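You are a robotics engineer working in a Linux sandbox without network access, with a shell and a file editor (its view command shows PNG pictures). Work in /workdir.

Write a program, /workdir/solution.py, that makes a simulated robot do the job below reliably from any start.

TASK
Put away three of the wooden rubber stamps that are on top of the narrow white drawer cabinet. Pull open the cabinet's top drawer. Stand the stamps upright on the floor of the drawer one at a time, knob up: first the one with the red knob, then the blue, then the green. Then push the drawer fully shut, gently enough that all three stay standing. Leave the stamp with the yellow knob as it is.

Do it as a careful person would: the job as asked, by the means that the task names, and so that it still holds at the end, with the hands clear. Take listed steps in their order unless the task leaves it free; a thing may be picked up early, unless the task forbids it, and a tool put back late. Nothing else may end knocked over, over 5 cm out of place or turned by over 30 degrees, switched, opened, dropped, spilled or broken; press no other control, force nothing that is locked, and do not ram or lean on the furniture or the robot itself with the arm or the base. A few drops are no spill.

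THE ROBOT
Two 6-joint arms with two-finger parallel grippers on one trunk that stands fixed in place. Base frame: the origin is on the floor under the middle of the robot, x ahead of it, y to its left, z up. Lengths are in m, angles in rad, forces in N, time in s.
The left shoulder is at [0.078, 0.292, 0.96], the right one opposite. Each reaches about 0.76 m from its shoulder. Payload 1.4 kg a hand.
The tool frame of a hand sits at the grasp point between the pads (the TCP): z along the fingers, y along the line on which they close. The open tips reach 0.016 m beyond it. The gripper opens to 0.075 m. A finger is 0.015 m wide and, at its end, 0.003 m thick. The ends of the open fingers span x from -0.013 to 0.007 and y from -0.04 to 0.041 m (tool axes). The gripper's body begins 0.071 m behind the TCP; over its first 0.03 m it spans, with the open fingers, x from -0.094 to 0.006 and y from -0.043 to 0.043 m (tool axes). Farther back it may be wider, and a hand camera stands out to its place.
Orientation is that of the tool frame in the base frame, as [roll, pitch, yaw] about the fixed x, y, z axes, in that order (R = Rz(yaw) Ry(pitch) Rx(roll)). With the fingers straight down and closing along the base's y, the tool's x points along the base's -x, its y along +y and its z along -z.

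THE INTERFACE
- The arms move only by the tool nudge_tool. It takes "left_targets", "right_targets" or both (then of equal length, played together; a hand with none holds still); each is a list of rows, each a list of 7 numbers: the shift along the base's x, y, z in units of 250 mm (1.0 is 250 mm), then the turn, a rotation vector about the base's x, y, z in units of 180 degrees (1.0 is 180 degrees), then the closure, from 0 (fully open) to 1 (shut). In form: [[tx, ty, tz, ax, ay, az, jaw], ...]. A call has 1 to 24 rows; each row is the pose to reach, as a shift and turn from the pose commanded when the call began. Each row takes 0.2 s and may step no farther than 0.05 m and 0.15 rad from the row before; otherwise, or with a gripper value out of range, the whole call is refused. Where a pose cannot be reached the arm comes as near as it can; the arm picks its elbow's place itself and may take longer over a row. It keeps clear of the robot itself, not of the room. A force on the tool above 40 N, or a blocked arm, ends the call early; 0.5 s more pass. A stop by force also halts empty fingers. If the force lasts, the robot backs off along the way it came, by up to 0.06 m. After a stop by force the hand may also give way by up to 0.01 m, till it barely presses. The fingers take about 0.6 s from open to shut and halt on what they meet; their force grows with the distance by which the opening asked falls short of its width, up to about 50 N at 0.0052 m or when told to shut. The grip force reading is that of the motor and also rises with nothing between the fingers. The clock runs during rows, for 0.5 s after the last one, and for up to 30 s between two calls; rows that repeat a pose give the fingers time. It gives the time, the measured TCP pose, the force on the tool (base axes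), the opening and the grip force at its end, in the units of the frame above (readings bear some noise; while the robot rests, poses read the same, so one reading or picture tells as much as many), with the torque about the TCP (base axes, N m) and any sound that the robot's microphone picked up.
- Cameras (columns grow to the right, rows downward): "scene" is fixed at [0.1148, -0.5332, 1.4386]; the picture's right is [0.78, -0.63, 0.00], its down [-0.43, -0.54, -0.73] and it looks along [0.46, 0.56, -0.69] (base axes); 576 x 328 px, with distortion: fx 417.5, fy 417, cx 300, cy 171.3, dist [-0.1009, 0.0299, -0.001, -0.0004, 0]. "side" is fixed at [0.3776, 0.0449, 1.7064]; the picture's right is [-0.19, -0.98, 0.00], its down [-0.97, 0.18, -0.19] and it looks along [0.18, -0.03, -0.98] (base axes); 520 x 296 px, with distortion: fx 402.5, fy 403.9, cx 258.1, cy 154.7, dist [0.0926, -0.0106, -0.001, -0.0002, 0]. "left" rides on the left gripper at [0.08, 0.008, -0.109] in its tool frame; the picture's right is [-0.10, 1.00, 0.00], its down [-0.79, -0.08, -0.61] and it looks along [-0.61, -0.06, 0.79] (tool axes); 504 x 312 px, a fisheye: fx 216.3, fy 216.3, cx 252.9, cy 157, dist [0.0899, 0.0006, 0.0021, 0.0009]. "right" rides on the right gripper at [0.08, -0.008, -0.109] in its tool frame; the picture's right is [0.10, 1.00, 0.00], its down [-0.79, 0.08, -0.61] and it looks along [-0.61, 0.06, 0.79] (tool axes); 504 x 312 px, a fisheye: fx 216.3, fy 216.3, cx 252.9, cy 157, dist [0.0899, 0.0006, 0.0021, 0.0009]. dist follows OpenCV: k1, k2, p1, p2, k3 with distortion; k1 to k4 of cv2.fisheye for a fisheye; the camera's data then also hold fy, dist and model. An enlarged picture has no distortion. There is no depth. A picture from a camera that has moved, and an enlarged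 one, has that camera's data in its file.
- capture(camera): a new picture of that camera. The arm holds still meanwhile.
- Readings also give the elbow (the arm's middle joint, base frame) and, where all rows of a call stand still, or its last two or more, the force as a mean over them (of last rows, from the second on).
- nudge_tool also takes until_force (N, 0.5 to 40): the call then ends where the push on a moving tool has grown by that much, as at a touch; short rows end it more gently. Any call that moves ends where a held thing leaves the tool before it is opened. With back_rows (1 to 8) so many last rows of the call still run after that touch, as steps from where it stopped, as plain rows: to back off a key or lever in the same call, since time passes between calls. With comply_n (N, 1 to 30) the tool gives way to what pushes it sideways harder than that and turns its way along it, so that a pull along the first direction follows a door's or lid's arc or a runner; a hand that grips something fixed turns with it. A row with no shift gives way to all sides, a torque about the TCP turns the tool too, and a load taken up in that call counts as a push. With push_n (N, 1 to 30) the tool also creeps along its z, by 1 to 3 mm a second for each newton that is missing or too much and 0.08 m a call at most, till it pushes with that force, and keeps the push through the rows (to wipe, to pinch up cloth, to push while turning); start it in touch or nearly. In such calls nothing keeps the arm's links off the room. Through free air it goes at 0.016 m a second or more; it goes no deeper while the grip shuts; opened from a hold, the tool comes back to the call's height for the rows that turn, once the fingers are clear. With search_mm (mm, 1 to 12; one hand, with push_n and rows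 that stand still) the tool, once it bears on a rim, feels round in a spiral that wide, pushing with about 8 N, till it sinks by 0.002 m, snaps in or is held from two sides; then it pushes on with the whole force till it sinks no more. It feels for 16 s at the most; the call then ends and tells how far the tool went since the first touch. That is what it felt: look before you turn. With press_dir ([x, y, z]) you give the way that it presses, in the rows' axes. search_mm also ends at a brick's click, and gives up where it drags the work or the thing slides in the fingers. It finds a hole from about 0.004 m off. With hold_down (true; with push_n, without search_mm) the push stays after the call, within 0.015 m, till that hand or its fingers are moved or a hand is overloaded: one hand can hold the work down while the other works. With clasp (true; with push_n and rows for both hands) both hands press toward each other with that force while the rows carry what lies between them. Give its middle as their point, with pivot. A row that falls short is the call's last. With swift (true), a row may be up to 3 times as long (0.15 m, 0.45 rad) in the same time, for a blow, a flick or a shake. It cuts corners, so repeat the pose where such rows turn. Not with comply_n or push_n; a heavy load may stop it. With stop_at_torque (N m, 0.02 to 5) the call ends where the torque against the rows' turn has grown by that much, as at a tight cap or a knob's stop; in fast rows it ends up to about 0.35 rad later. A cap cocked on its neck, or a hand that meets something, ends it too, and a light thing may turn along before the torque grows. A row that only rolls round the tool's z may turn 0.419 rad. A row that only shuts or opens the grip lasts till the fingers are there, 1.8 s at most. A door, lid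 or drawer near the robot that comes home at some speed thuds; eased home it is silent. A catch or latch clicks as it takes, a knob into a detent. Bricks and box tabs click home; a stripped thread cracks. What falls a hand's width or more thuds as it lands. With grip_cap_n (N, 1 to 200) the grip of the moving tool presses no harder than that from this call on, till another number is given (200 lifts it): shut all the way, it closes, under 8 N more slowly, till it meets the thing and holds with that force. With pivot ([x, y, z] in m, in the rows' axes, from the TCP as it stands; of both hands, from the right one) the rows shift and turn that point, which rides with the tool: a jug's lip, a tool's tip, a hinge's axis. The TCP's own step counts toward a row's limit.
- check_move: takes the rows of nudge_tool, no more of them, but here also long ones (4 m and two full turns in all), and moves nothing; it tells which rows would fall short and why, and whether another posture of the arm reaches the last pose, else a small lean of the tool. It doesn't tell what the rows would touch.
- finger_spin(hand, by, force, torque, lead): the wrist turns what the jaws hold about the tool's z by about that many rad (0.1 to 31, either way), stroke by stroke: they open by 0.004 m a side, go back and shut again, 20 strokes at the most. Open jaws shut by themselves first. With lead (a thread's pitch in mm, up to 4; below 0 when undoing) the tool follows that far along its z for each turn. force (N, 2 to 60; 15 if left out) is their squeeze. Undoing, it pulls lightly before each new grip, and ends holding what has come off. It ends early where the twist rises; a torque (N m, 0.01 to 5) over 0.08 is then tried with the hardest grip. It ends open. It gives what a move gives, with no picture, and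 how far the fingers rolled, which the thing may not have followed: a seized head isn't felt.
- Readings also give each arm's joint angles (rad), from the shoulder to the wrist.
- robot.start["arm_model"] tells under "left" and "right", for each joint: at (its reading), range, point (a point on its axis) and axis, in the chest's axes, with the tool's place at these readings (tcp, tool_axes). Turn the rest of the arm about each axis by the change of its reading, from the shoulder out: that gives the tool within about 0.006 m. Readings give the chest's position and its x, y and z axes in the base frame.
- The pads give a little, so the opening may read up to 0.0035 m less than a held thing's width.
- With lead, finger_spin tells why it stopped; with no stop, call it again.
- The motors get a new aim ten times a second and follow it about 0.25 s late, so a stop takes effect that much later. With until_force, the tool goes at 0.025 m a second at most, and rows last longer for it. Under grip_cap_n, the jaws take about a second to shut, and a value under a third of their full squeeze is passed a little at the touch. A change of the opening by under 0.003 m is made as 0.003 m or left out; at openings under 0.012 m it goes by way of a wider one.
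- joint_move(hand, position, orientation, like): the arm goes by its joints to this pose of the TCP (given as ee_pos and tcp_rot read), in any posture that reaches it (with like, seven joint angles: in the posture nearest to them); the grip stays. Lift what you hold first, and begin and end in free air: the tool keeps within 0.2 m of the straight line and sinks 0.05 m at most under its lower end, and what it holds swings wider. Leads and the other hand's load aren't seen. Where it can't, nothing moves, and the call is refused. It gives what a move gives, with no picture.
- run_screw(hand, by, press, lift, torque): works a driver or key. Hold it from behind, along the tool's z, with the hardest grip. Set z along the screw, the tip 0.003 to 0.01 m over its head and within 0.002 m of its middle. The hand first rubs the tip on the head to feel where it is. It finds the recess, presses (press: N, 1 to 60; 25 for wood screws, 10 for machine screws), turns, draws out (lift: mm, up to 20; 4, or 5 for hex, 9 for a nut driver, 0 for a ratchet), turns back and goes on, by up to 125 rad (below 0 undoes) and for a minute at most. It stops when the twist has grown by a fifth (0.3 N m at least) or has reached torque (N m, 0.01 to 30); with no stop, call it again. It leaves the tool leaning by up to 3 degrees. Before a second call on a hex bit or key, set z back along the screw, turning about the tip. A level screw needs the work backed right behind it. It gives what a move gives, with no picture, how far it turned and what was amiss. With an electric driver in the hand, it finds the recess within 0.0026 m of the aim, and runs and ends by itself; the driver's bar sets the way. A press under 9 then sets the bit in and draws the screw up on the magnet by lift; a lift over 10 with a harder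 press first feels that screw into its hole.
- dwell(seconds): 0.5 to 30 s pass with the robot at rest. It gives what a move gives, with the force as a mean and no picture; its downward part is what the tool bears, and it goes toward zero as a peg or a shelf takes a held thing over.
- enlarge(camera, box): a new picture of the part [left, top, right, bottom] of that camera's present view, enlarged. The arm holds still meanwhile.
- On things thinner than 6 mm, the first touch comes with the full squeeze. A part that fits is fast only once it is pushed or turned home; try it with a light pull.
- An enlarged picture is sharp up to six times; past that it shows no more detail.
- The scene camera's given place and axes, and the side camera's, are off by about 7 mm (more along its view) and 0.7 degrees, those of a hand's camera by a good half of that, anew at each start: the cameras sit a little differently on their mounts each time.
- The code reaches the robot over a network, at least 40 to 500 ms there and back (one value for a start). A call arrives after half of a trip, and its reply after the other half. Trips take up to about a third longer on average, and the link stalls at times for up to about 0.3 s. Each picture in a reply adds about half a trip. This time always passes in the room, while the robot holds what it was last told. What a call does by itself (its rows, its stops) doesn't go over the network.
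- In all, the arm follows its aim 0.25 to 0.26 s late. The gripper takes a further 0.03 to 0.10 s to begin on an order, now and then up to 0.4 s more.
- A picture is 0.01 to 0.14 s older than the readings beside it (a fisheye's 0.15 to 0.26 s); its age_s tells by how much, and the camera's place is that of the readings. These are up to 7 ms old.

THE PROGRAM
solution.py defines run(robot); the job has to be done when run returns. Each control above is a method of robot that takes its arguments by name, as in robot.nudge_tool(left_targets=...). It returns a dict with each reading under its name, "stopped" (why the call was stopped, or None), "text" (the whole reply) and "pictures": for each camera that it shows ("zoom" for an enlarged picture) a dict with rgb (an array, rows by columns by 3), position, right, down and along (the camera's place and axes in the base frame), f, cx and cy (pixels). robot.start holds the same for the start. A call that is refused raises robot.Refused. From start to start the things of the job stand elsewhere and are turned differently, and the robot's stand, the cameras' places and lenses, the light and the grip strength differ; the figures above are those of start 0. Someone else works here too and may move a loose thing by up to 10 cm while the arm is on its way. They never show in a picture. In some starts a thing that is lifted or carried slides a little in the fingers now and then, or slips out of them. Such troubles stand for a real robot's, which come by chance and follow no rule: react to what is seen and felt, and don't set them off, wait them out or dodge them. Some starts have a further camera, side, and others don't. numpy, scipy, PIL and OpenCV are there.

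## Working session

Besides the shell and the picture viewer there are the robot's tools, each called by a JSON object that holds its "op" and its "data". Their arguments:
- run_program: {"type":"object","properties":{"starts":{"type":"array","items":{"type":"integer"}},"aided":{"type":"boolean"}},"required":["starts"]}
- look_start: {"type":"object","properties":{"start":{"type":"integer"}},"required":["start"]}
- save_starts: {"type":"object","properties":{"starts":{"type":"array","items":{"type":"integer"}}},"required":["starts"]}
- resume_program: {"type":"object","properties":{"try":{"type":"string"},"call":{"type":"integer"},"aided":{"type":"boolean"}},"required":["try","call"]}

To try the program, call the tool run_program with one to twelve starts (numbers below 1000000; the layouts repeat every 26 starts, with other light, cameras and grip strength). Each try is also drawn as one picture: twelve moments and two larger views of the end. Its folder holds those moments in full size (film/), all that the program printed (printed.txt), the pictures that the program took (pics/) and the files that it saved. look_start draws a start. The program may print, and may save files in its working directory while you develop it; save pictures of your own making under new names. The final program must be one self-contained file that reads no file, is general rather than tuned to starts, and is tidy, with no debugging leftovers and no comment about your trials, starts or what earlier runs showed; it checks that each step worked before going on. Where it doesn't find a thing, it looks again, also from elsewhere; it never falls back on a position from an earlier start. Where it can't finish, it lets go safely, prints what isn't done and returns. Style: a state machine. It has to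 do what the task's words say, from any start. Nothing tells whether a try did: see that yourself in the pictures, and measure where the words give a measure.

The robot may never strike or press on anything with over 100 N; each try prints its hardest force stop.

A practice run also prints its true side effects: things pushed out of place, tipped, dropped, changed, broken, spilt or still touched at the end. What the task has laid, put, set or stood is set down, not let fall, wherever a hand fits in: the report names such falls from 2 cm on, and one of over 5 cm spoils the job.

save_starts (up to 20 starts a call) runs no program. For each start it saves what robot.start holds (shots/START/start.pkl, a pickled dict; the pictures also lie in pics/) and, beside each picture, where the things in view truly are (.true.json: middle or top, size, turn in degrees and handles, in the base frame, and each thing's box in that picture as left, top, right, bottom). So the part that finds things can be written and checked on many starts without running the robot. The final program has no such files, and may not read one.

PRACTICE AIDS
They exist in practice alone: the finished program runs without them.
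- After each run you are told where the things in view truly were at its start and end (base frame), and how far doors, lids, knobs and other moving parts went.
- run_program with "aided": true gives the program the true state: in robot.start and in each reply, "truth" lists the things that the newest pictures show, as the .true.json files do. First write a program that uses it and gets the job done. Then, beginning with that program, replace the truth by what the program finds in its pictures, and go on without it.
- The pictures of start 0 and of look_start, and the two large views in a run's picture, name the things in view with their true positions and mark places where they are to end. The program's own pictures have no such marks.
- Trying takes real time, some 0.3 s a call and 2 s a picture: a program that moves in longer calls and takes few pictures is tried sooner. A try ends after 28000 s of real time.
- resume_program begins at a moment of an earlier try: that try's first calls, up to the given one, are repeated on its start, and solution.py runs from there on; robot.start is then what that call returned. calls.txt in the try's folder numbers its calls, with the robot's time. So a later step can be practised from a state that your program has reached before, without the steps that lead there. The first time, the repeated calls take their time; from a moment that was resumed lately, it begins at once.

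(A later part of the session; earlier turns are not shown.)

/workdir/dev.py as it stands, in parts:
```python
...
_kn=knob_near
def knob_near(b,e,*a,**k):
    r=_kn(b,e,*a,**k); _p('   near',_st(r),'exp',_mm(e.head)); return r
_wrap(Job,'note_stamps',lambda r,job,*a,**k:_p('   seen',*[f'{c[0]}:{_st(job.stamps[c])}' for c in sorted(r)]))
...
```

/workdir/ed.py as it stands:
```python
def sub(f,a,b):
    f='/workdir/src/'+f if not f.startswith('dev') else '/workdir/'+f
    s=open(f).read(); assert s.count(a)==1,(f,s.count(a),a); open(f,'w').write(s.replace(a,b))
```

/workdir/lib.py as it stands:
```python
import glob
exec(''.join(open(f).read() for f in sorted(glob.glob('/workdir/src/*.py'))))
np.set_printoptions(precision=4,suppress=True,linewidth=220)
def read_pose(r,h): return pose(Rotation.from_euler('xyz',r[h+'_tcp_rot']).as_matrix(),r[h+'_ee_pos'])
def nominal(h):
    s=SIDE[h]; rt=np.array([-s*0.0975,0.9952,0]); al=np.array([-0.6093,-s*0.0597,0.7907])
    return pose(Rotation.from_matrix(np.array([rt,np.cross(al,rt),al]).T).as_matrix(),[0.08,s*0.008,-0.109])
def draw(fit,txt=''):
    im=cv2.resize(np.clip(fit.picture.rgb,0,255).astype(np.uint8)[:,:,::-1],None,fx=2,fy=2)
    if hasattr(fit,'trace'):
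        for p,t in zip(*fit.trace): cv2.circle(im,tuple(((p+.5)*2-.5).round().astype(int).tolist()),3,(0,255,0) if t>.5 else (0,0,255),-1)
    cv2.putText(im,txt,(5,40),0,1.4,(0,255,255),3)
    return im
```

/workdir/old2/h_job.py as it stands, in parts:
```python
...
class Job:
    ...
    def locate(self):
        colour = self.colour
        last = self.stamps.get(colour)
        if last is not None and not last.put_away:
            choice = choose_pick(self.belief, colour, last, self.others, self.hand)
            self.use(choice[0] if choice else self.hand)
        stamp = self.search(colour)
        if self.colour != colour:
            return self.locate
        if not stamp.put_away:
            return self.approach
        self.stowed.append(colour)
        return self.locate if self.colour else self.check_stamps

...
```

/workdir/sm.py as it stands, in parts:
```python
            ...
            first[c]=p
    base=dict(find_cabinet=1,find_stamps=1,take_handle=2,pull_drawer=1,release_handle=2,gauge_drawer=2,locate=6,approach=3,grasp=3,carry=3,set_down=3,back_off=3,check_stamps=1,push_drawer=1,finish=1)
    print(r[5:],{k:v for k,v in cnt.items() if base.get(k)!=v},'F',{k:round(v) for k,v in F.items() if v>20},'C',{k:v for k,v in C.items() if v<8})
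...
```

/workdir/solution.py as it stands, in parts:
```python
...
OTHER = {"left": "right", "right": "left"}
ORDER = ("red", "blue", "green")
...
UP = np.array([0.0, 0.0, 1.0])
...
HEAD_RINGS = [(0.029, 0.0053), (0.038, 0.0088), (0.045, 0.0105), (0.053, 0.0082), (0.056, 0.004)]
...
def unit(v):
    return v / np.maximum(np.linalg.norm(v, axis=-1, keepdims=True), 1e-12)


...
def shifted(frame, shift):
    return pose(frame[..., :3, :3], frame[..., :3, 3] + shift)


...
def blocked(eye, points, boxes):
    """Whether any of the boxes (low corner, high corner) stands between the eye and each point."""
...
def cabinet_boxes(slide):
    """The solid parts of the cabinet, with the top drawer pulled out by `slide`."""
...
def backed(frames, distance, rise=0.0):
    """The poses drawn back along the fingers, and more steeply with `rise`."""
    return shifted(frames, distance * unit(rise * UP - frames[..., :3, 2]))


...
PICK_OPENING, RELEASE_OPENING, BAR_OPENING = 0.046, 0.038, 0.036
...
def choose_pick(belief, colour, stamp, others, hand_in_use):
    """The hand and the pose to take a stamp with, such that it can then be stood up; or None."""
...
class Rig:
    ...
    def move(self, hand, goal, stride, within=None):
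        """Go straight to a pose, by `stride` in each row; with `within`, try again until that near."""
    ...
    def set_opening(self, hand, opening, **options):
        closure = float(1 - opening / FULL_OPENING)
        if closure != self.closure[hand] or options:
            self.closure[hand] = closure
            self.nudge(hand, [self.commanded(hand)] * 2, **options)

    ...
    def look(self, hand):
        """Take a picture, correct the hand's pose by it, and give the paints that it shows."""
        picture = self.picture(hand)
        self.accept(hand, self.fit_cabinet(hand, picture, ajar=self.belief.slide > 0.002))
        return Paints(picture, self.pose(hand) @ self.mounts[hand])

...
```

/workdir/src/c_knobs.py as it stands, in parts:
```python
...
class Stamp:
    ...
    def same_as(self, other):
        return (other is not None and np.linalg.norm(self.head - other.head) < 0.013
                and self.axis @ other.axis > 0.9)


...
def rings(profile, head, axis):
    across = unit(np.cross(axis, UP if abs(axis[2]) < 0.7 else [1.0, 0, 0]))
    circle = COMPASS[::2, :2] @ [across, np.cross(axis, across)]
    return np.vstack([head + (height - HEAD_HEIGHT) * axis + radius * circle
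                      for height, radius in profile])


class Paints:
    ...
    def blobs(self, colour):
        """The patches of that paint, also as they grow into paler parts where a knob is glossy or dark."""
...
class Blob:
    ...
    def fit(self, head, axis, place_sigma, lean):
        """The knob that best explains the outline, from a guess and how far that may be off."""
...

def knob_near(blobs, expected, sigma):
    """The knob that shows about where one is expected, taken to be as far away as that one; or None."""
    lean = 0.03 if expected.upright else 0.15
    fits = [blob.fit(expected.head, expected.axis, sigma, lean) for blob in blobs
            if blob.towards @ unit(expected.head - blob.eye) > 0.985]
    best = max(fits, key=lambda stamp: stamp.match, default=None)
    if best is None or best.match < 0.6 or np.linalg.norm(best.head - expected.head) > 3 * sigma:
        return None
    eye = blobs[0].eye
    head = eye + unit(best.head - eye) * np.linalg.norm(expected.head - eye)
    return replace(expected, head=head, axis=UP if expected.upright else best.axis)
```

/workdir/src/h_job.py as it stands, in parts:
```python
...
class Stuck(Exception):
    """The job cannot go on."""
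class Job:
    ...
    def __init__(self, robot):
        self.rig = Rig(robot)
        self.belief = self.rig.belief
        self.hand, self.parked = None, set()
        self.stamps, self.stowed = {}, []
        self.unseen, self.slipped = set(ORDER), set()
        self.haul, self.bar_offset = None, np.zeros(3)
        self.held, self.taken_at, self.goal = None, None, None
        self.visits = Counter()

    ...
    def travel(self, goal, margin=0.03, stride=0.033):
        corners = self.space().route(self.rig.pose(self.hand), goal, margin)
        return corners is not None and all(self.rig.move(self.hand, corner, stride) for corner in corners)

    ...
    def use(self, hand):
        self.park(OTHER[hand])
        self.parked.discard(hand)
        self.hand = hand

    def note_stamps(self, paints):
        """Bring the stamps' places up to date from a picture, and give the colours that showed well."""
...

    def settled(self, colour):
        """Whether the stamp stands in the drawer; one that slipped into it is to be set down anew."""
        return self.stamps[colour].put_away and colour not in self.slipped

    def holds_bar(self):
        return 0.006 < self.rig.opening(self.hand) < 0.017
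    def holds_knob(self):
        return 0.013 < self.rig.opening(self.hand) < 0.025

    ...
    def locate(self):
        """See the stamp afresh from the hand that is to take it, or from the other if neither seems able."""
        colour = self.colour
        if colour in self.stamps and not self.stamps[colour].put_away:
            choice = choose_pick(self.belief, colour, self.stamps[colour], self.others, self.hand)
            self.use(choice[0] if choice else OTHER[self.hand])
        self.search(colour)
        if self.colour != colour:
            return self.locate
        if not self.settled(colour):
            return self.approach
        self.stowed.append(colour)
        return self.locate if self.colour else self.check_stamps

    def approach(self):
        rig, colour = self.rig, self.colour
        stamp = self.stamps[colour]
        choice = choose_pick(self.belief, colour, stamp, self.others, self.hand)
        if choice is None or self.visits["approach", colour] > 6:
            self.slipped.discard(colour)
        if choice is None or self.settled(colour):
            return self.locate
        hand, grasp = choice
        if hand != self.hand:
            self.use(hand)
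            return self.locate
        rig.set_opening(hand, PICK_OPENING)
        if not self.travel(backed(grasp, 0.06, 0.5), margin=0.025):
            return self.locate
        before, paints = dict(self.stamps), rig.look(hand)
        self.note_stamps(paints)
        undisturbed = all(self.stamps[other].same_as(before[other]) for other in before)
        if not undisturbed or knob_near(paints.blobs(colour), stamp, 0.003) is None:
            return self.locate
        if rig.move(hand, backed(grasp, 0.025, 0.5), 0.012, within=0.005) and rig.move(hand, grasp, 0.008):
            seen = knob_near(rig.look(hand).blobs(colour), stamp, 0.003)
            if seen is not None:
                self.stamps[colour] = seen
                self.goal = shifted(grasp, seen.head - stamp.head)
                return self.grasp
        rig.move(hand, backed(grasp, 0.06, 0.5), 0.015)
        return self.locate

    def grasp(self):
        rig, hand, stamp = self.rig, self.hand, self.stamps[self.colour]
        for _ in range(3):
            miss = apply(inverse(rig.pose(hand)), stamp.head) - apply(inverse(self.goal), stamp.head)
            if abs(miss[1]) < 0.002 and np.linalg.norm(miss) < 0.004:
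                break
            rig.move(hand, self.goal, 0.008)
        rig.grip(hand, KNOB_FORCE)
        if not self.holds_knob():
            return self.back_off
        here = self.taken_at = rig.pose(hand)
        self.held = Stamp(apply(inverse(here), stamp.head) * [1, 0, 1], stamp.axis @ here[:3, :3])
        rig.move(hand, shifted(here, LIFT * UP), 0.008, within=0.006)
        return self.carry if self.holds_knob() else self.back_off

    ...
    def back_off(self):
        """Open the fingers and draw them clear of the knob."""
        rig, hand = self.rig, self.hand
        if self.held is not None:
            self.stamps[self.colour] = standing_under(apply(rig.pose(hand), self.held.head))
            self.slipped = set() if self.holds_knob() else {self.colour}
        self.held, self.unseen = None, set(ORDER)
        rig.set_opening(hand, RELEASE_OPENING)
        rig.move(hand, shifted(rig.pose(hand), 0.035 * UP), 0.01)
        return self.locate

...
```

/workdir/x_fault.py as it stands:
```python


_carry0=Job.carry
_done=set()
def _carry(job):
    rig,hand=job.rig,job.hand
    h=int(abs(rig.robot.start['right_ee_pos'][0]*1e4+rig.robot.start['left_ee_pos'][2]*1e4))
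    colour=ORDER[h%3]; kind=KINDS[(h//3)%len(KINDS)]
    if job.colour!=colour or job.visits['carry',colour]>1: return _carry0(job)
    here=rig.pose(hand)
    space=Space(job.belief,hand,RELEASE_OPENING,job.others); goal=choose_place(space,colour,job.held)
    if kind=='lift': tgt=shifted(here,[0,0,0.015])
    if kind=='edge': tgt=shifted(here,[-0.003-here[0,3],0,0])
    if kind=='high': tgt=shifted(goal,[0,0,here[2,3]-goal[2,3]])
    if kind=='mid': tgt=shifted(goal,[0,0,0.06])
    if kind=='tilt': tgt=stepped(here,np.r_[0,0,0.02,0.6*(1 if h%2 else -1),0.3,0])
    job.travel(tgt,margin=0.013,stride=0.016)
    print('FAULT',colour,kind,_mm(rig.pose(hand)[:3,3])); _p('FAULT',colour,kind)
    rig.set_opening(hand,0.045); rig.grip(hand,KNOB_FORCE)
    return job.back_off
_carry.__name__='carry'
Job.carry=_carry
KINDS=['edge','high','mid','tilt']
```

{"op": "run_program", "data": {"starts": [1,2,3,4,5,6]}}

```text
start 1: the program ran to its end; ended at 239 s after 128 calls; force stops 0; side effects: stamp for you tipped; stamp for you was dropped, not set down; for you stamp was let fall 9 cm into its place; picture: runs/019_start1/film.png
truly, at the start (base frame, m): top drawer middle [0.665, 0.08, 0.537], slid to 0.0 (shut 0.0, open 0.315); thanks stamp middle [0.584, 0.161, 0.648], turned 114.0 degrees; for you stamp middle [0.603, 0.081, 0.648], turned 163.0 degrees; hello stamp middle [0.618, -0.013, 0.648], turned -8.0 degrees; green-backed scouring sponge middle [0.48, 0.325, 0.756]; paint brush middle [0.53, 0.396, 0.745], turned 3.0 degrees; wooden gift tag middle [0.36, 0.455, 0.741], turned -85.0 degrees; paint pot lid middle [0.62, 0.335, 0.776], turned -90.0 degrees; paint pot middle [0.62, 0.335, 0.76], turned -90.0 degrees; wooden plaque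 middle [0.49, 0.485, 0.743], turned -86.0 degrees; wooden gift tag middle [0.365, 0.55, 0.741], turned -96.0 degrees; rinsing jar middle [0.72, 0.335, 0.782], turned -90.0 degrees; gold ink pad lid middle [0.69, 0.467, 0.755], turned to -0.0 degrees (shut 0.0, open 120.0); eraser middle [0.5, 0.61, 0.745], turned -22.0 degrees; gold ink pad middle [0.694, 0.467, 0.746], turned -90.0 degrees; cup of clean water middle [0.787, 0.388, 0.77], turned -90.0 degrees
truly, at the end (base frame, m): top drawer middle [0.436, 0.08, 0.537], slid to 0.2288 (shut 0.0, open 0.315); thanks stamp middle [0.506, 0.139, 0.543], turned 151.0 degrees; top drawer inside top [0.509, 0.08, 0.516], turned -90.0 degrees; for you stamp middle [0.607, 0.135, 0.527], turned -40.0 degrees; hello stamp middle [0.618, -0.013, 0.648], turned -8.0 degrees; wooden gift tag middle [0.36, 0.455, 0.741], turned -85.0 degrees; green-backed scouring sponge middle [0.48, 0.325, 0.756]; paint brush middle [0.53, 0.396, 0.745], turned 3.0 degrees; wooden gift tag middle [0.365, 0.55, 0.741], turned -96.0 degrees; wooden plaque middle [0.49, 0.485, 0.743], turned -86.0 degrees; paint pot lid middle [0.62, 0.335, 0.776], turned -90.0 degrees; paint pot middle [0.62, 0.335, 0.76], turned -90.0 degrees; eraser middle [0.5, 0.61, 0.745], turned -22.0 degrees; paper folding stick middle [0.385, 0.675, 0.743], turned -4.0 degrees; glue stick cap middle [0.505, 0.685, 0.816], turned -90.0 degrees; rinsing jar middle [0.72, 0.335, 0.782], turned -90.0 degrees
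truly, parts that move: top drawer slides from 0 (shut) to 315 (open) mm: 0 at the start, 0 to 228.8 on the way, 228.8 at the end; gold ink pad lid turns from 0 (shut) to 120 (open) degrees: -0 at the start, -0 to -0 on the way, -0 at the end; second drawer slides from 0 (shut) to 315 (open) mm: 0 at the start, 0 to 0 on the way, 0 at the end; third drawer slides from 0 (shut) to 315 (open) mm: 0 at the start, 0 to 0 on the way, 0 at the end; fourth drawer slides from 0 (shut) to 315 (open) mm: 0 at the start, 0 to 0 on the way, 0 at the end
FAULT blue edge [-1.2 2.5 61.7]
Stopped, as the blue stamp was not found. Not done: putting the blue stamp away, putting the green stamp away, shutting the drawer on all three.

start 2: the program ran to its end; ended at 278 s after 146 calls; force stops 0; side effects: stamp for you tipped; stamp for you was dropped, not set down; for you stamp was let fall 7 cm into its place; picture: runs/019_start2/film.png
truly, at the start (base frame, m): top drawer middle [0.665, 0.03, 0.537], slid to 0.0 (shut 0.0, open 0.315); thanks stamp middle [0.581, 0.091, 0.648], turned -142.0 degrees; for you stamp middle [0.569, -0.009, 0.648], turned 28.0 degrees; hello stamp middle [0.609, -0.077, 0.648], turned 85.0 degrees; green-backed scouring sponge middle [0.48, 0.275, 0.756]; wooden gift tag middle [0.36, 0.405, 0.741], turned -85.0 degrees; paint brush middle [0.53, 0.346, 0.745], turned 3.0 degrees; paint pot lid middle [0.62, 0.285, 0.776], turned -90.0 degrees; paint pot middle [0.62, 0.285, 0.76], turned -90.0 degrees; wooden plaque middle [0.49, 0.435, 0.743], turned -86.0 degrees; wooden gift tag middle [0.365, 0.5, 0.741], turned -96.0 degrees; rinsing jar middle [0.72, 0.285, 0.782], turned -90.0 degrees; congrats stamp middle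 [0.695, 0.03, 0.648], turned -90.0 degrees; gold ink pad lid middle [0.69, 0.417, 0.755], turned to -0.0 degrees (shut 0.0, open 120.0); gold ink pad middle [0.694, 0.417, 0.746], turned -90.0 degrees
truly, at the end (base frame, m): top drawer middle [0.445, 0.03, 0.537], slid to 0.2193 (shut 0.0, open 0.315); thanks stamp middle [0.501, 0.089, 0.543], turned -134.0 degrees; top drawer inside top [0.519, 0.03, 0.516], turned -90.0 degrees; for you stamp middle [0.445, 0.099, 0.527], turned -100.0 degrees; hello stamp middle [0.609, -0.077, 0.648], turned 85.0 degrees; wooden gift tag middle [0.36, 0.405, 0.741], turned -85.0 degrees; green-backed scouring sponge middle [0.48, 0.275, 0.756]; wooden gift tag middle [0.365, 0.5, 0.741], turned -96.0 degrees; wooden plaque middle [0.49, 0.435, 0.743], turned -86.0 degrees; paint brush middle [0.53, 0.346, 0.745], turned 3.0 degrees; paint pot lid middle [0.62, 0.285, 0.776], turned -90.0 degrees; paint pot middle [0.62, 0.285, 0.76], turned -90.0 degrees; eraser middle [0.5, 0.56, 0.745], turned -22.0 degrees; paper folding stick middle [0.385, 0.625, 0.743], turned -4.0 degrees; glue stick cap middle [0.505, 0.635, 0.816], turned -90.0 degrees; glue stick middle [0.505, 0.635, 0.778], turned -90.0 degrees
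truly, parts that move: top drawer slides from 0 (shut) to 315 (open) mm: 0 at the start, 0 to 219.4 on the way, 219.3 at the end; gold ink pad lid turns from 0 (shut) to 120 (open) degrees: -0 at the start, -0 to -0 on the way, -0 at the end; second drawer slides from 0 (shut) to 315 (open) mm: 0 at the start, 0 to 0 on the way, 0 at the end; third drawer slides from 0 (shut) to 315 (open) mm: 0 at the start, 0 to 0 on the way, 0 at the end; fourth drawer slides from 0 (shut) to 315 (open) mm: 0 at the start, 0 to 0 on the way, 0 at the end
FAULT blue mid [-83.1 -4.1 3.0]
Stopped, as the step 'locate' keeps failing. Not done: putting the blue stamp away, putting the green stamp away, shutting the drawer on all three.

start 3: the program ran to its end; ended at 318 s after 162 calls; force stops 0; side effects: none; picture: runs/019_start3/film.png
truly, at the start (base frame, m): top drawer middle [0.715, 0.03, 0.537], slid to 0.0 (shut 0.0, open 0.315); thanks stamp middle [0.665, 0.15, 0.648], turned 24.0 degrees; for you stamp middle [0.652, -0.01, 0.648], turned -135.0 degrees; hello stamp middle [0.652, -0.089, 0.648], turned -34.0 degrees; green-backed scouring sponge middle [0.53, 0.275, 0.756]; wooden gift tag middle [0.41, 0.405, 0.741], turned -85.0 degrees; paint brush middle [0.58, 0.346, 0.745], turned 3.0 degrees; paint pot lid middle [0.67, 0.285, 0.776], turned -90.0 degrees; wooden plaque middle [0.54, 0.435, 0.743], turned -86.0 degrees; wooden gift tag middle [0.415, 0.5, 0.741], turned -96.0 degrees; paint pot middle [0.67, 0.285, 0.76], turned -90.0 degrees
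truly, at the end (base frame, m): top drawer middle [0.714, 0.03, 0.537], slid to 0.0003 (shut 0.0, open 0.315); thanks stamp middle [0.815, 0.088, 0.543], turned 48.0 degrees; for you stamp middle [0.778, 0.027, 0.543], turned -135.0 degrees; hello stamp middle [0.816, -0.03, 0.543], turned -65.0 degrees; wooden gift tag middle [0.41, 0.405, 0.741], turned -85.0 degrees; wooden gift tag middle [0.415, 0.5, 0.741], turned -96.0 degrees; green-backed scouring sponge middle [0.53, 0.275, 0.756]; wooden plaque middle [0.54, 0.435, 0.743], turned -86.0 degrees; paint brush middle [0.58, 0.346, 0.745], turned 3.0 degrees; paper folding stick middle [0.435, 0.625, 0.743], turned -4.0 degrees; eraser middle [0.55, 0.56, 0.745], turned -22.0 degrees; paint pot lid middle [0.67, 0.285, 0.776], turned -90.0 degrees; paint pot middle [0.67, 0.285, 0.76], turned -90.0 degrees; glue stick cap middle [0.555, 0.635, 0.816], turned -90.0 degrees; glue stick middle [0.555, 0.635, 0.778], turned -90.0 degrees
truly, parts that move: top drawer slides from 0 (shut) to 315 (open) mm: 0 at the start, 0 to 259.1 on the way, 0.3 at the end; second drawer slides from 0 (shut) to 315 (open) mm: 0 at the start, 0 to 0 on the way, 0 at the end; third drawer slides from 0 (shut) to 315 (open) mm: 0 at the start, 0 to 0 on the way, 0 at the end; fourth drawer slides from 0 (shut) to 315 (open) mm: 0 at the start, 0 to 0 on the way, 0 at the end; gold ink pad lid turns from 0 (shut) to 120 (open) degrees: -0 at the start, -0 to -0 on the way, -0 at the end
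FAULT red high [-49.7 60.6 66.7]
The red, blue and green stamps stand in the top drawer, and it is shut.

start 4: the program ran to its end; ended at 199 s after 130 calls; force stops 0; side effects: stamp for you tipped; stamp for you was dropped, not set down; for you stamp was let fall 12 cm into its place; picture: runs/019_start4/film.png
truly, at the start (base frame, m): top drawer middle [0.715, 0.03, 0.537], slid to 0.0 (shut 0.0, open 0.315); thanks stamp middle [0.656, 0.137, 0.648], turned 17.0 degrees; for you stamp middle [0.637, 0.048, 0.648], turned -126.0 degrees; hello stamp middle [0.633, -0.09, 0.648], turned -163.0 degrees; green-backed scouring sponge middle [0.53, 0.275, 0.756]; wooden gift tag middle [0.41, 0.405, 0.741], turned -85.0 degrees; paint brush middle [0.58, 0.346, 0.745], turned 3.0 degrees; wooden plaque middle [0.54, 0.435, 0.743], turned -86.0 degrees; paint pot lid middle [0.67, 0.285, 0.776], turned -90.0 degrees; paint pot middle [0.67, 0.285, 0.76], turned -90.0 degrees; wooden gift tag middle [0.415, 0.5, 0.741], turned -96.0 degrees; rinsing jar middle [0.77, 0.285, 0.782], turned -90.0 degrees; eraser middle [0.55, 0.56, 0.745], turned -22.0 degrees
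truly, at the end (base frame, m): top drawer middle [0.455, 0.03, 0.537], slid to 0.2598 (shut 0.0, open 0.315); thanks stamp middle [0.555, 0.089, 0.543], turned 47.0 degrees; top drawer inside top [0.528, 0.03, 0.516], turned -90.0 degrees; for you stamp middle [0.66, -0.033, 0.527], turned 25.0 degrees; hello stamp middle [0.633, -0.09, 0.648], turned -163.0 degrees; wooden gift tag middle [0.41, 0.405, 0.741], turned -85.0 degrees; wooden gift tag middle [0.415, 0.5, 0.741], turned -96.0 degrees; green-backed scouring sponge middle [0.53, 0.275, 0.756]; wooden plaque middle [0.54, 0.435, 0.743], turned -86.0 degrees; paint brush middle [0.58, 0.346, 0.745], turned 3.0 degrees; paper folding stick middle [0.435, 0.625, 0.743], turned -4.0 degrees; eraser middle [0.55, 0.56, 0.745], turned -22.0 degrees; paint pot lid middle [0.67, 0.285, 0.776], turned -90.0 degrees; paint pot middle [0.67, 0.285, 0.76], turned -90.0 degrees; glue stick cap middle [0.555, 0.635, 0.816], turned -90.0 degrees; glue stick middle [0.555, 0.635, 0.778], turned -90.0 degrees
truly, parts that move: top drawer slides from 0 (shut) to 315 (open) mm: 0 at the start, 0 to 259.8 on the way, 259.8 at the end; second drawer slides from 0 (shut) to 315 (open) mm: 0 at the start, 0 to 0 on the way, 0 at the end; third drawer slides from 0 (shut) to 315 (open) mm: 0 at the start, 0 to 0 on the way, 0 at the end; fourth drawer slides from 0 (shut) to 315 (open) mm: 0 at the start, 0 to 0 on the way, 0 at the end; gold ink pad lid turns from 0 (shut) to 120 (open) degrees: -0 at the start, -0 to -0 on the way, -0 at the end
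FAULT blue high [-78.6 1.4 65.8]
Stopped, as the blue stamp was not found. Not done: putting the blue stamp away, putting the green stamp away, shutting the drawer on all three.

start 5: the program ran to its end; ended at 172 s after 105 calls; force stops 0; side effects: stamp thanks tipped; stamp thanks on the floor; stamp thanks was dropped, not set down; picture: runs/019_start5/film.png
truly, at the start (base frame, m): top drawer middle [0.665, 0.03, 0.537], slid to 0.0 (shut 0.0, open 0.315); thanks stamp middle [0.574, 0.141, 0.648], turned 92.0 degrees; for you stamp middle [0.619, 0.088, 0.648], turned 108.0 degrees; hello stamp middle [0.585, -0.017, 0.648], turned 28.0 degrees; green-backed scouring sponge middle [0.48, 0.275, 0.756]; wooden gift tag middle [0.36, 0.405, 0.741], turned -85.0 degrees; paint brush middle [0.53, 0.346, 0.745], turned 3.0 degrees; paint pot lid middle [0.62, 0.285, 0.776], turned -90.0 degrees; paint pot middle [0.62, 0.285, 0.76], turned -90.0 degrees; wooden plaque middle [0.49, 0.435, 0.743], turned -86.0 degrees; wooden gift tag middle [0.365, 0.5, 0.741], turned -96.0 degrees; rinsing jar middle [0.72, 0.285, 0.782], turned -90.0 degrees; gold ink pad lid middle [0.69, 0.417, 0.755], turned to -0.0 degrees (shut 0.0, open 120.0)
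truly, at the end (base frame, m): top drawer middle [0.43, 0.03, 0.537], slid to 0.2344 (shut 0.0, open 0.315); thanks stamp middle [0.868, 0.549, 0.017], turned -57.0 degrees; top drawer inside top [0.504, 0.03, 0.516], turned -90.0 degrees; for you stamp middle [0.619, 0.088, 0.648], turned 108.0 degrees; hello stamp middle [0.585, -0.017, 0.648], turned 28.0 degrees; wooden gift tag middle [0.36, 0.405, 0.741], turned -85.0 degrees; green-backed scouring sponge middle [0.48, 0.275, 0.756]; wooden gift tag middle [0.365, 0.5, 0.741], turned -96.0 degrees; wooden plaque middle [0.49, 0.435, 0.743], turned -86.0 degrees; paint brush middle [0.53, 0.346, 0.745], turned 3.0 degrees; paint pot lid middle [0.62, 0.285, 0.776], turned -90.0 degrees; eraser middle [0.5, 0.56, 0.745], turned -22.0 degrees; paint pot middle [0.62, 0.285, 0.76], turned -90.0 degrees; paper folding stick middle [0.385, 0.625, 0.743], turned -4.0 degrees; glue stick cap middle [0.505, 0.635, 0.816], turned -90.0 degrees; glue stick middle [0.505, 0.635, 0.778], turned -90.0 degrees
truly, parts that move: top drawer slides from 0 (shut) to 315 (open) mm: 0 at the start, 0 to 234.4 on the way, 234.4 at the end; gold ink pad lid turns from 0 (shut) to 120 (open) degrees: -0 at the start, -0 to -0 on the way, -0 at the end; second drawer slides from 0 (shut) to 315 (open) mm: 0 at the start, 0 to 0 on the way, 0 at the end; third drawer slides from 0 (shut) to 315 (open) mm: 0 at the start, 0 to 0 on the way, 0 at the end; fourth drawer slides from 0 (shut) to 315 (open) mm: 0 at the start, 0 to 0 on the way, 0 at the end
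FAULT red edge [-4.5 108.8 59.1]
Stopped, as the red stamp was not found. Not done: putting the red stamp away, putting the blue stamp away, putting the green stamp away, shutting the drawer on all three.

start 6: the program ran to its end; ended at 451 s after 305 calls; force stops 0; side effects: stamp for you tipped; stamp for you was dropped, not set down; for you stamp was let fall 12 cm into its place; picture: runs/019_start6/film.png
truly, at the start (base frame, m): top drawer middle [0.715, 0.08, 0.537], slid to 0.0 (shut 0.0, open 0.315); thanks stamp middle [0.679, 0.166, 0.648], turned -47.0 degrees; for you stamp middle [0.616, 0.135, 0.648], turned -83.0 degrees; hello stamp middle [0.65, -0.03, 0.648], turned -9.0 degrees; green-backed scouring sponge middle [0.53, 0.325, 0.756]; wooden gift tag middle [0.41, 0.455, 0.741], turned -85.0 degrees; paint brush middle [0.58, 0.396, 0.745], turned 3.0 degrees; paint pot lid middle [0.67, 0.335, 0.776], turned -90.0 degrees; paint pot middle [0.67, 0.335, 0.76], turned -90.0 degrees; wooden plaque middle [0.54, 0.485, 0.743], turned -86.0 degrees; wooden gift tag middle [0.415, 0.55, 0.741], turned -96.0 degrees
truly, at the end (base frame, m): top drawer middle [0.456, 0.08, 0.537], slid to 0.259 (shut 0.0, open 0.315); thanks stamp middle [0.556, 0.14, 0.543], turned -25.0 degrees; top drawer inside top [0.529, 0.08, 0.516], turned -90.0 degrees; for you stamp middle [0.418, 0.036, 0.527], turned 76.0 degrees; hello stamp middle [0.65, -0.03, 0.648], turned -9.0 degrees; wooden gift tag middle [0.41, 0.455, 0.741], turned -85.0 degrees; green-backed scouring sponge middle [0.53, 0.325, 0.756]; wooden gift tag middle [0.415, 0.55, 0.741], turned -96.0 degrees; wooden plaque middle [0.54, 0.485, 0.743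], turned -86.0 degrees; paint brush middle [0.58, 0.396, 0.745], turned 3.0 degrees; paint pot lid middle [0.67, 0.335, 0.776], turned -90.0 degrees; paint pot middle [0.67, 0.335, 0.76], turned -90.0 degrees; eraser middle [0.55, 0.61, 0.745], turned -22.0 degrees; paper folding stick middle [0.435, 0.675, 0.743], turned -4.0 degrees; glue stick cap middle [0.555, 0.685, 0.816], turned -90.0 degrees
truly, parts that move: top drawer slides from 0 (shut) to 315 (open) mm: 0 at the start, 0 to 259.2 on the way, 259 at the end; second drawer slides from 0 (shut) to 315 (open) mm: 0 at the start, 0 to 0 on the way, 0 at the end; third drawer slides from 0 (shut) to 315 (open) mm: 0 at the start, 0 to 0 on the way, 0 at the end; fourth drawer slides from 0 (shut) to 315 (open) mm: 0 at the start, 0 to 0 on the way, 0 at the end; gold ink pad lid turns from 0 (shut) to 120 (open) degrees: -0 at the start, -0 to -0 on the way, -0 at the end
FAULT blue high [-85.4 3.1 58.7]
Stopped, as the step 'locate' keeps failing. Not done: putting the blue stamp away, putting the green stamp away, shutting the drawer on all three.
```

```bash
cd /workdir; for s in 2 6 3; do echo "--- $s"; awk '/FAULT/{f=1} f' runs/019_start$s/log.txt | grep -E "==|seen|near|STOP|FAULT" | sed -E 's/ (g|y):\[[^m]*m[0-9.]+ s[0-9.]+//g' | cut -c1-150 | head -24; done; cat runs/*/printed.txt | grep -A8 "^tilt" | head -20
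```

```text
--- 2
FAULT blue mid
== back_off blue right 
== locate blue right 
   seen b:[-119.6 74.6 -93.5] ax[-0.98  0.2  -0.05] m0.94 s1.9 r:[-46.1 60.4 -58.2] ax[0.   0.01 1.  ] m0.90 s2.4
== approach blue right 
== locate blue right 
   seen b:[-121.6 70.6 -93.6] ax[-0.99  0.16 -0.03] m0.95 s1.7 r:[-47.0 57.6 -58.3] ax[0. 0. 1.] m0.89 s2.2
== approach blue left 
== locate blue left 
   seen b:[-121.3 71.9 -93.6] ax[-0.98  0.17 -0.03] m0.93 s1.9 r:[-47.4 57.9 -58.3] ax[0. 0. 1.] m0.93 s2.5
== approach blue right 
== locate blue right 
   seen b:[-121.2 70.6 -93.6] ax[-0.99  0.15 -0.03] m0.95 s1.6 r:[-47.0 57.6 -58.4] ax[0. 0. 1.] m0.90 s2.1
== approach blue left 
== locate blue left 
   seen b:[-120.9 71.8 -93.6] ax[-0.98  0.19 -0.03] m0.93 s1.9 r:[-47.3 57.8 -58.3] ax[0. 0. 1.] m0.93 s2.5
== approach blue right 
== locate blue right 
   seen b:[-121.5 70.8 -93.6] ax[-0.98  0.17 -0.04] m0.96 s1.6 r:[-46.6 57.5 -58.3] ax[0. 0. 1.] m0.88 s2.1
== approach blue left 
== locate blue left 
   seen b:[-121.2 71.6 -93.6] ax[-0.98  0.19 -0.05] m0.94 s1.9 r:[-47.2 57.6 -58.3] ax[ 0. -0.  1.] m0.93 s2.5
== approach blue right 
== locate blue right 
--- 6
FAULT blue high
== back_off blue left 
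== locate blue left 
   seen b:[-196.2 -40.6 -93.5] ax[-0.97  0.24  0.04] m0.96 s1.4 r:[-42.1 60.0 -58.2] ax[0.   0.01 1.  ] m0.93 s2.2
== approach blue left 
   seen
   near None exp [-196.2 -40.6 -93.5]
== locate blue left 
   seen r:[-41.1 61.0 -58.1] ax[0.   0.01 1.  ] m0.95 s3.2
   seen
   seen r:[-42.1 60.0 -58.2] ax[0.01 0.   1.  ] m0.94 s2.1
   seen
   seen b:[-193.9 -41.5 -93.7] ax[-0.95  0.27  0.14] m0.72 s2.4 r:[-42.0 60.8 -58.3] ax[0.   0.02 1.  ] m0.94 s2.8
== approach blue left 
   seen r:[-44.6 61.5 -58.4] ax[-0.    0.01  1.  ] m0.90 s3.7
   near None exp [-193.9 -41.5 -93.7]
== locate blue left 
   seen r:[-41.1 60.9 -58.1] ax[0. 0. 1.] m0.95 s3.2
   seen
   seen r:[-42.2 60.0 -58.2] ax[0.01 0.   1.  ] m0.94 s2.1
   seen
   seen b:[-193.7 -41.3 -93.7] ax[-0.95  0.27  0.12] m0.73 s2.4 r:[-41.9 60.9 -58.3] ax[0.   0.02 1.  ] m0.94 s2.8
== approach blue left 
   seen r:[-41.5 61.8 -57.9] ax[0.   0.01 1.  ] m0.94 s3.3
--- 3
FAULT red high
== back_off red left 
== locate red left 
   seen b:[55.4 -40.9 45.3] ax[0. 0. 1.] m0.95 s3.6 r:[-50.5 63.8 -58.3] ax[ 0.   -0.01  1.  ] m0.92 s1.7
== approach red left 
   seen r:[-53.8 62.7 -58.1] ax[-0.  0.  1.] m0.94 s1.8
   near [-51.5 63.1 -59.8] ax[0. 0. 1.] m0.92 s1.7 exp [-50.5 63.8 -58.3]
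   near [-51.5 64.0 -60.7] ax[0. 0. 1.] m0.92 s1.7 exp [-50.5 63.8 -58.3]
== grasp red left 
== carry red left 
== set_down red left 
== back_off red left 
== locate red left 
   seen b:[56.1 -41.6 45.2] ax[-0.   -0.01  1.  ] m0.95 s5.0 r:[-40.3 57.8 -58.3] ax[0. 0. 1.] m0.90 s2.0
== locate blue left 
   seen b:[55.2 -40.3 45.4] ax[-0. -0.  1.] m0.97 s2.1
== approach blue left 
   seen b:[56.8 -40.8 44.6] ax[-0. -0.  1.] m0.97 s2.6
   near [55.2 -40.1 45.1] ax[0. 0. 1.] m0.97 s2.1 exp [55.2 -40.3 45.4]
   near [55.7 -39.3 45.2] ax[0. 0. 1.] m0.97 s2.1 exp [55.2 -40.3 45.4]
== grasp blue left 
== carry blue left 
== set_down blue left 
== back_off blue left 
tilt 39.36749330120186 89.36742914746873
5 0.0196 7.5
3 0.0196 7.3
2 0.0196 5.9
1.5 0.0196 6.0
1 0.0196 5.9
0.0196
0.0196
The red, blue and green stamps stand in the top drawer, and it is shut.
```

View /workdir/runs/019_start6/film.png

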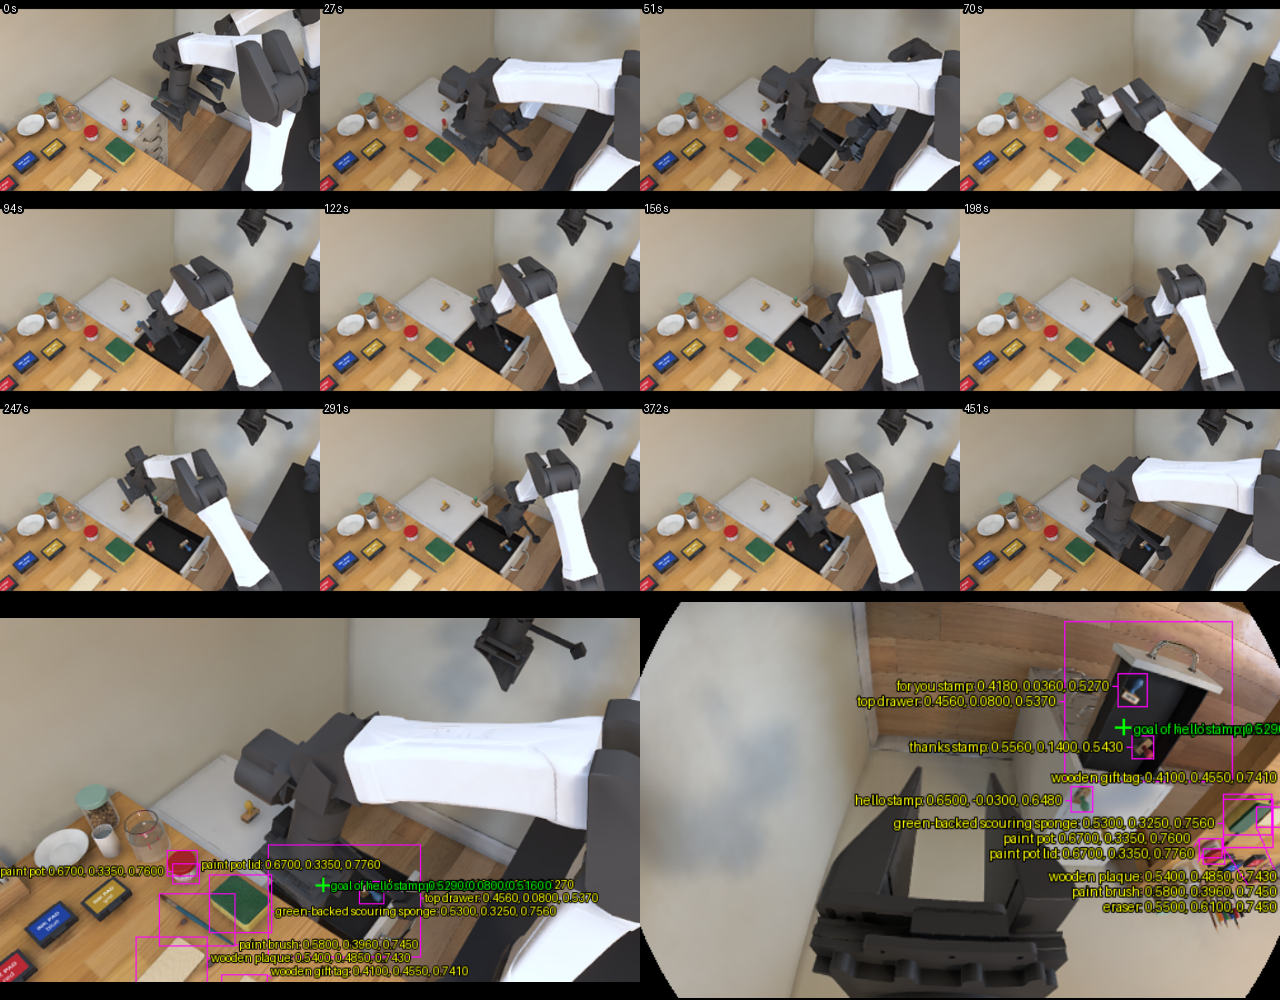

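```bash
cd /workdir; export OMP_NUM_THREADS=1; N=$(awk '/FAULT/{f=1} f' runs/019_start6/log.txt | grep LOOK | head -2 | awk '{print $1}' | paste -sd,); echo $N; python show.py 019_start6:$N
```

```text
87,91
```

View /workdir/v/s.png

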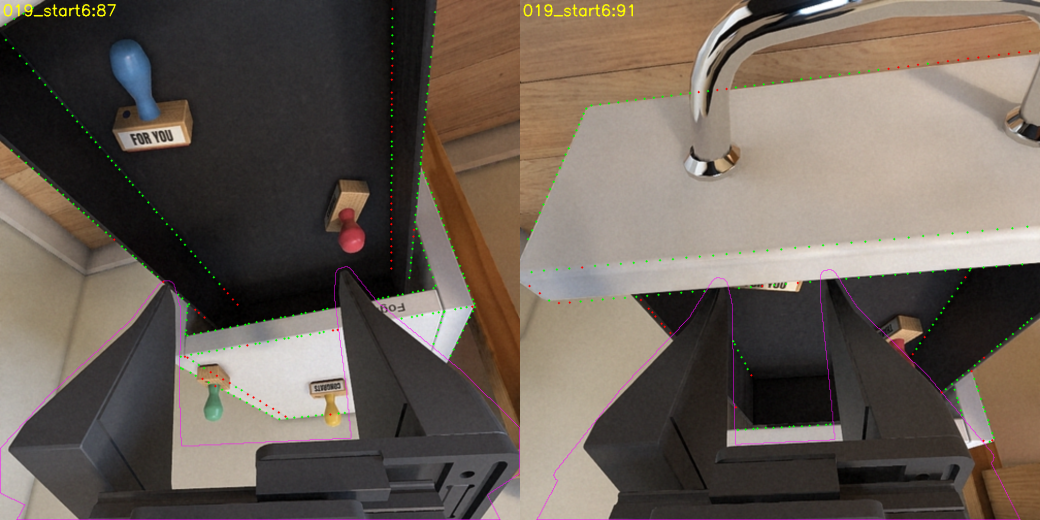

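```bash
cd /workdir; cat > e1.py <<'EOF'
from ed import sub
sub('h_job.py','''        self.unseen, self.slipped = set(ORDER), set()
''','''        self.unseen, self.slipped = set(ORDER), None
''')
sub('h_job.py','''    def settled(self, colour):
        """Whether the stamp stands in the drawer; one that slipped into it is to be set down anew."""
        return self.stamps[colour].put_away and colour not in self.slipped

''','')
sub('h_job.py','''        """See the stamp afresh from the hand that is to take it, or from the other if neither seems able."""
''','''        """See the stamp afresh. One that has slipped into the drawer is to be set down anew."""
''')
sub('h_job.py','''            self.use(choice[0] if choice else OTHER[self.hand])''','''            self.use(choice[0] if choice else self.hand)''')
sub('h_job.py','''        if not self.settled(colour):
            return self.approach''','''        if not self.stamps[colour].put_away or colour == self.slipped:
            return self.approach''')
s=open('src/h_job.py').read()
a=s.index('    def approach(self):'); b=s.index('    def grasp(self):')
s=s[:a]+'''    def plan_pick(self):
        """Choose the grasp. What seems out of reach is first seen with the other hand's camera, too."""
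        colour, tries = self.colour, self.visits["plan_pick", self.colour]
        choice = choose_pick(self.belief, colour, self.stamps[colour], self.others, self.hand)
        if self.stamps[colour].put_away and (choice is None or tries > 6):
            self.slipped = None
            return self.locate
        if choice is None and tries > 3:
            raise Stuck(f"the {colour} stamp cannot be reached")
        if choice is None or choice[0] != self.hand:
            self.use(OTHER[self.hand])
            return self.locate
        self.goal = choice[1]
        return self.approach

    def approach(self):
        rig, hand, colour = self.rig, self.hand, self.colour
        before, stamp, standoff = dict(self.stamps), self.stamps[colour], backed(self.goal, 0.06, 0.5)
        rig.set_opening(hand, PICK_OPENING)
        if not self.travel(standoff, margin=0.025):
            return self.locate
        paints = rig.look(hand)
        self.note_stamps(paints)
        undisturbed = all(self.stamps[other].same_as(before[other]) for other in before)
        if not undisturbed or knob_near(paints, colour, stamp, self.belief.slide) is None:
            return self.locate
        if (rig.move(hand, backed(self.goal, 0.025, 0.5), 0.012, within=0.005)
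                and rig.move(hand, self.goal, 0.008)):
            seen = knob_near(rig.look(hand), colour, stamp, self.belief.slide)
            if seen is not None:
                self.stamps[colour], self.goal = seen, shifted(self.goal, seen.head - stamp.head)
                return self.grasp
        rig.move(hand, standoff, 0.015)
        return self.locate

'''+s[b:]
open('src/h_job.py','w').write(s)
sub('h_job.py','''colour == self.slipped:
            return self.approach''','''colour == self.slipped:
            return self.plan_pick''')
sub('h_job.py','''set() if self.holds_knob() else {self.colour}''','''None if self.holds_knob() else self.colour''')
s=open('src/c_knobs.py').read()
a=s.index('def knob_near(')
s=s[:a]+'''def knob_near(paints, colour, expected, slide):
    """The knob that shows about where it is expected, or None; as expected where the cabinet hides it."""
    eye, lean = paints.camera[:3, 3], 0.03 if expected.upright else 0.15
    if blocked(eye, rings(HEAD_RINGS, expected.head, expected.axis), cabinet_boxes(slide)).mean() > 0.2:
        return expected
    fits = [blob.fit(expected.head, expected.axis, 0.003, lean) for blob in paints.blobs(colour)
            if blob.towards @ unit(expected.head - eye) > 0.985]
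    best = max(fits, key=lambda stamp: stamp.match, default=None)
    if best is None or best.match < 0.6 or np.linalg.norm(best.head - expected.head) > 0.009:
        return None
    head = eye + unit(best.head - eye) * np.linalg.norm(expected.head - eye)
    return replace(expected, head=head, axis=UP if expected.upright else best.axis)
'''
open('src/c_knobs.py','w').write(s)
sub('dev.py','''def knob_near(b,e,*a,**k):
    r=_kn(b,e,*a,**k);''','''def knob_near(b,c,e,*a,**k):
    r=_kn(b,c,e,*a,**k);''')
EOF
python e1.py; sed -i 's/locate=6,/locate=6,plan_pick=3,/' sm.py; cat src/*.py dev.py x_fault.py > solution.py; python -c "import solution"
cat > x_fault2.py <<'EOF'
KINDS=['tilt','lift','tilt']
EOF
```

```text
(no output)
```

{"op": "run_program", "data": {"starts": [6]}}

```text
start 6: the program ran to its end; ended at 187 s after 118 calls; force stops 0; side effects: stamp for you tipped; stamp for you was dropped, not set down; for you stamp was let fall 11 cm into its place; picture: runs/020_start6/film.png
truly, at the start (base frame, m): top drawer middle [0.715, 0.08, 0.537], slid to 0.0 (shut 0.0, open 0.315); thanks stamp middle [0.679, 0.166, 0.648], turned -47.0 degrees; for you stamp middle [0.616, 0.135, 0.648], turned -83.0 degrees; hello stamp middle [0.65, -0.03, 0.648], turned -9.0 degrees; green-backed scouring sponge middle [0.53, 0.325, 0.756]; wooden gift tag middle [0.41, 0.455, 0.741], turned -85.0 degrees; paint brush middle [0.58, 0.396, 0.745], turned 3.0 degrees; paint pot lid middle [0.67, 0.335, 0.776], turned -90.0 degrees; paint pot middle [0.67, 0.335, 0.76], turned -90.0 degrees; wooden plaque middle [0.54, 0.485, 0.743], turned -86.0 degrees; wooden gift tag middle [0.415, 0.55, 0.741], turned -96.0 degrees
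truly, at the end (base frame, m): top drawer middle [0.458, 0.08, 0.537], slid to 0.2571 (shut 0.0, open 0.315); thanks stamp middle [0.556, 0.139, 0.543], turned -25.0 degrees; top drawer inside top [0.531, 0.08, 0.516], turned -90.0 degrees; for you stamp middle [0.563, 0.083, 0.527], turned -90.0 degrees; hello stamp middle [0.65, -0.03, 0.648], turned -9.0 degrees; wooden gift tag middle [0.41, 0.455, 0.741], turned -85.0 degrees; green-backed scouring sponge middle [0.53, 0.325, 0.756]; wooden gift tag middle [0.415, 0.55, 0.741], turned -96.0 degrees; wooden plaque middle [0.54, 0.485, 0.743], turned -86.0 degrees; paint brush middle [0.58, 0.396, 0.745], turned 3.0 degrees; paint pot lid middle [0.67, 0.335, 0.776], turned -90.0 degrees; paint pot middle [0.67, 0.335, 0.76], turned -90.0 degrees; eraser middle [0.55, 0.61, 0.745], turned -22.0 degrees; paper folding stick middle [0.435, 0.675, 0.743], turned -4.0 degrees; glue stick cap middle [0.555, 0.685, 0.816], turned -90.0 degrees
truly, parts that move: top drawer slides from 0 (shut) to 315 (open) mm: 0 at the start, 0 to 257.1 on the way, 257.1 at the end; second drawer slides from 0 (shut) to 315 (open) mm: 0 at the start, 0 to 0 on the way, 0 at the end; third drawer slides from 0 (shut) to 315 (open) mm: 0 at the start, 0 to 0 on the way, 0 at the end; fourth drawer slides from 0 (shut) to 315 (open) mm: 0 at the start, 0 to 0 on the way, 0 at the end; gold ink pad lid turns from 0 (shut) to 120 (open) degrees: -0 at the start, -0 to -0 on the way, -0 at the end
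FAULT blue high [-86.2 2.3 58.9]
Stopped, as the blue stamp cannot be reached. Not done: putting the blue stamp away, putting the green stamp away, shutting the drawer on all three.
```

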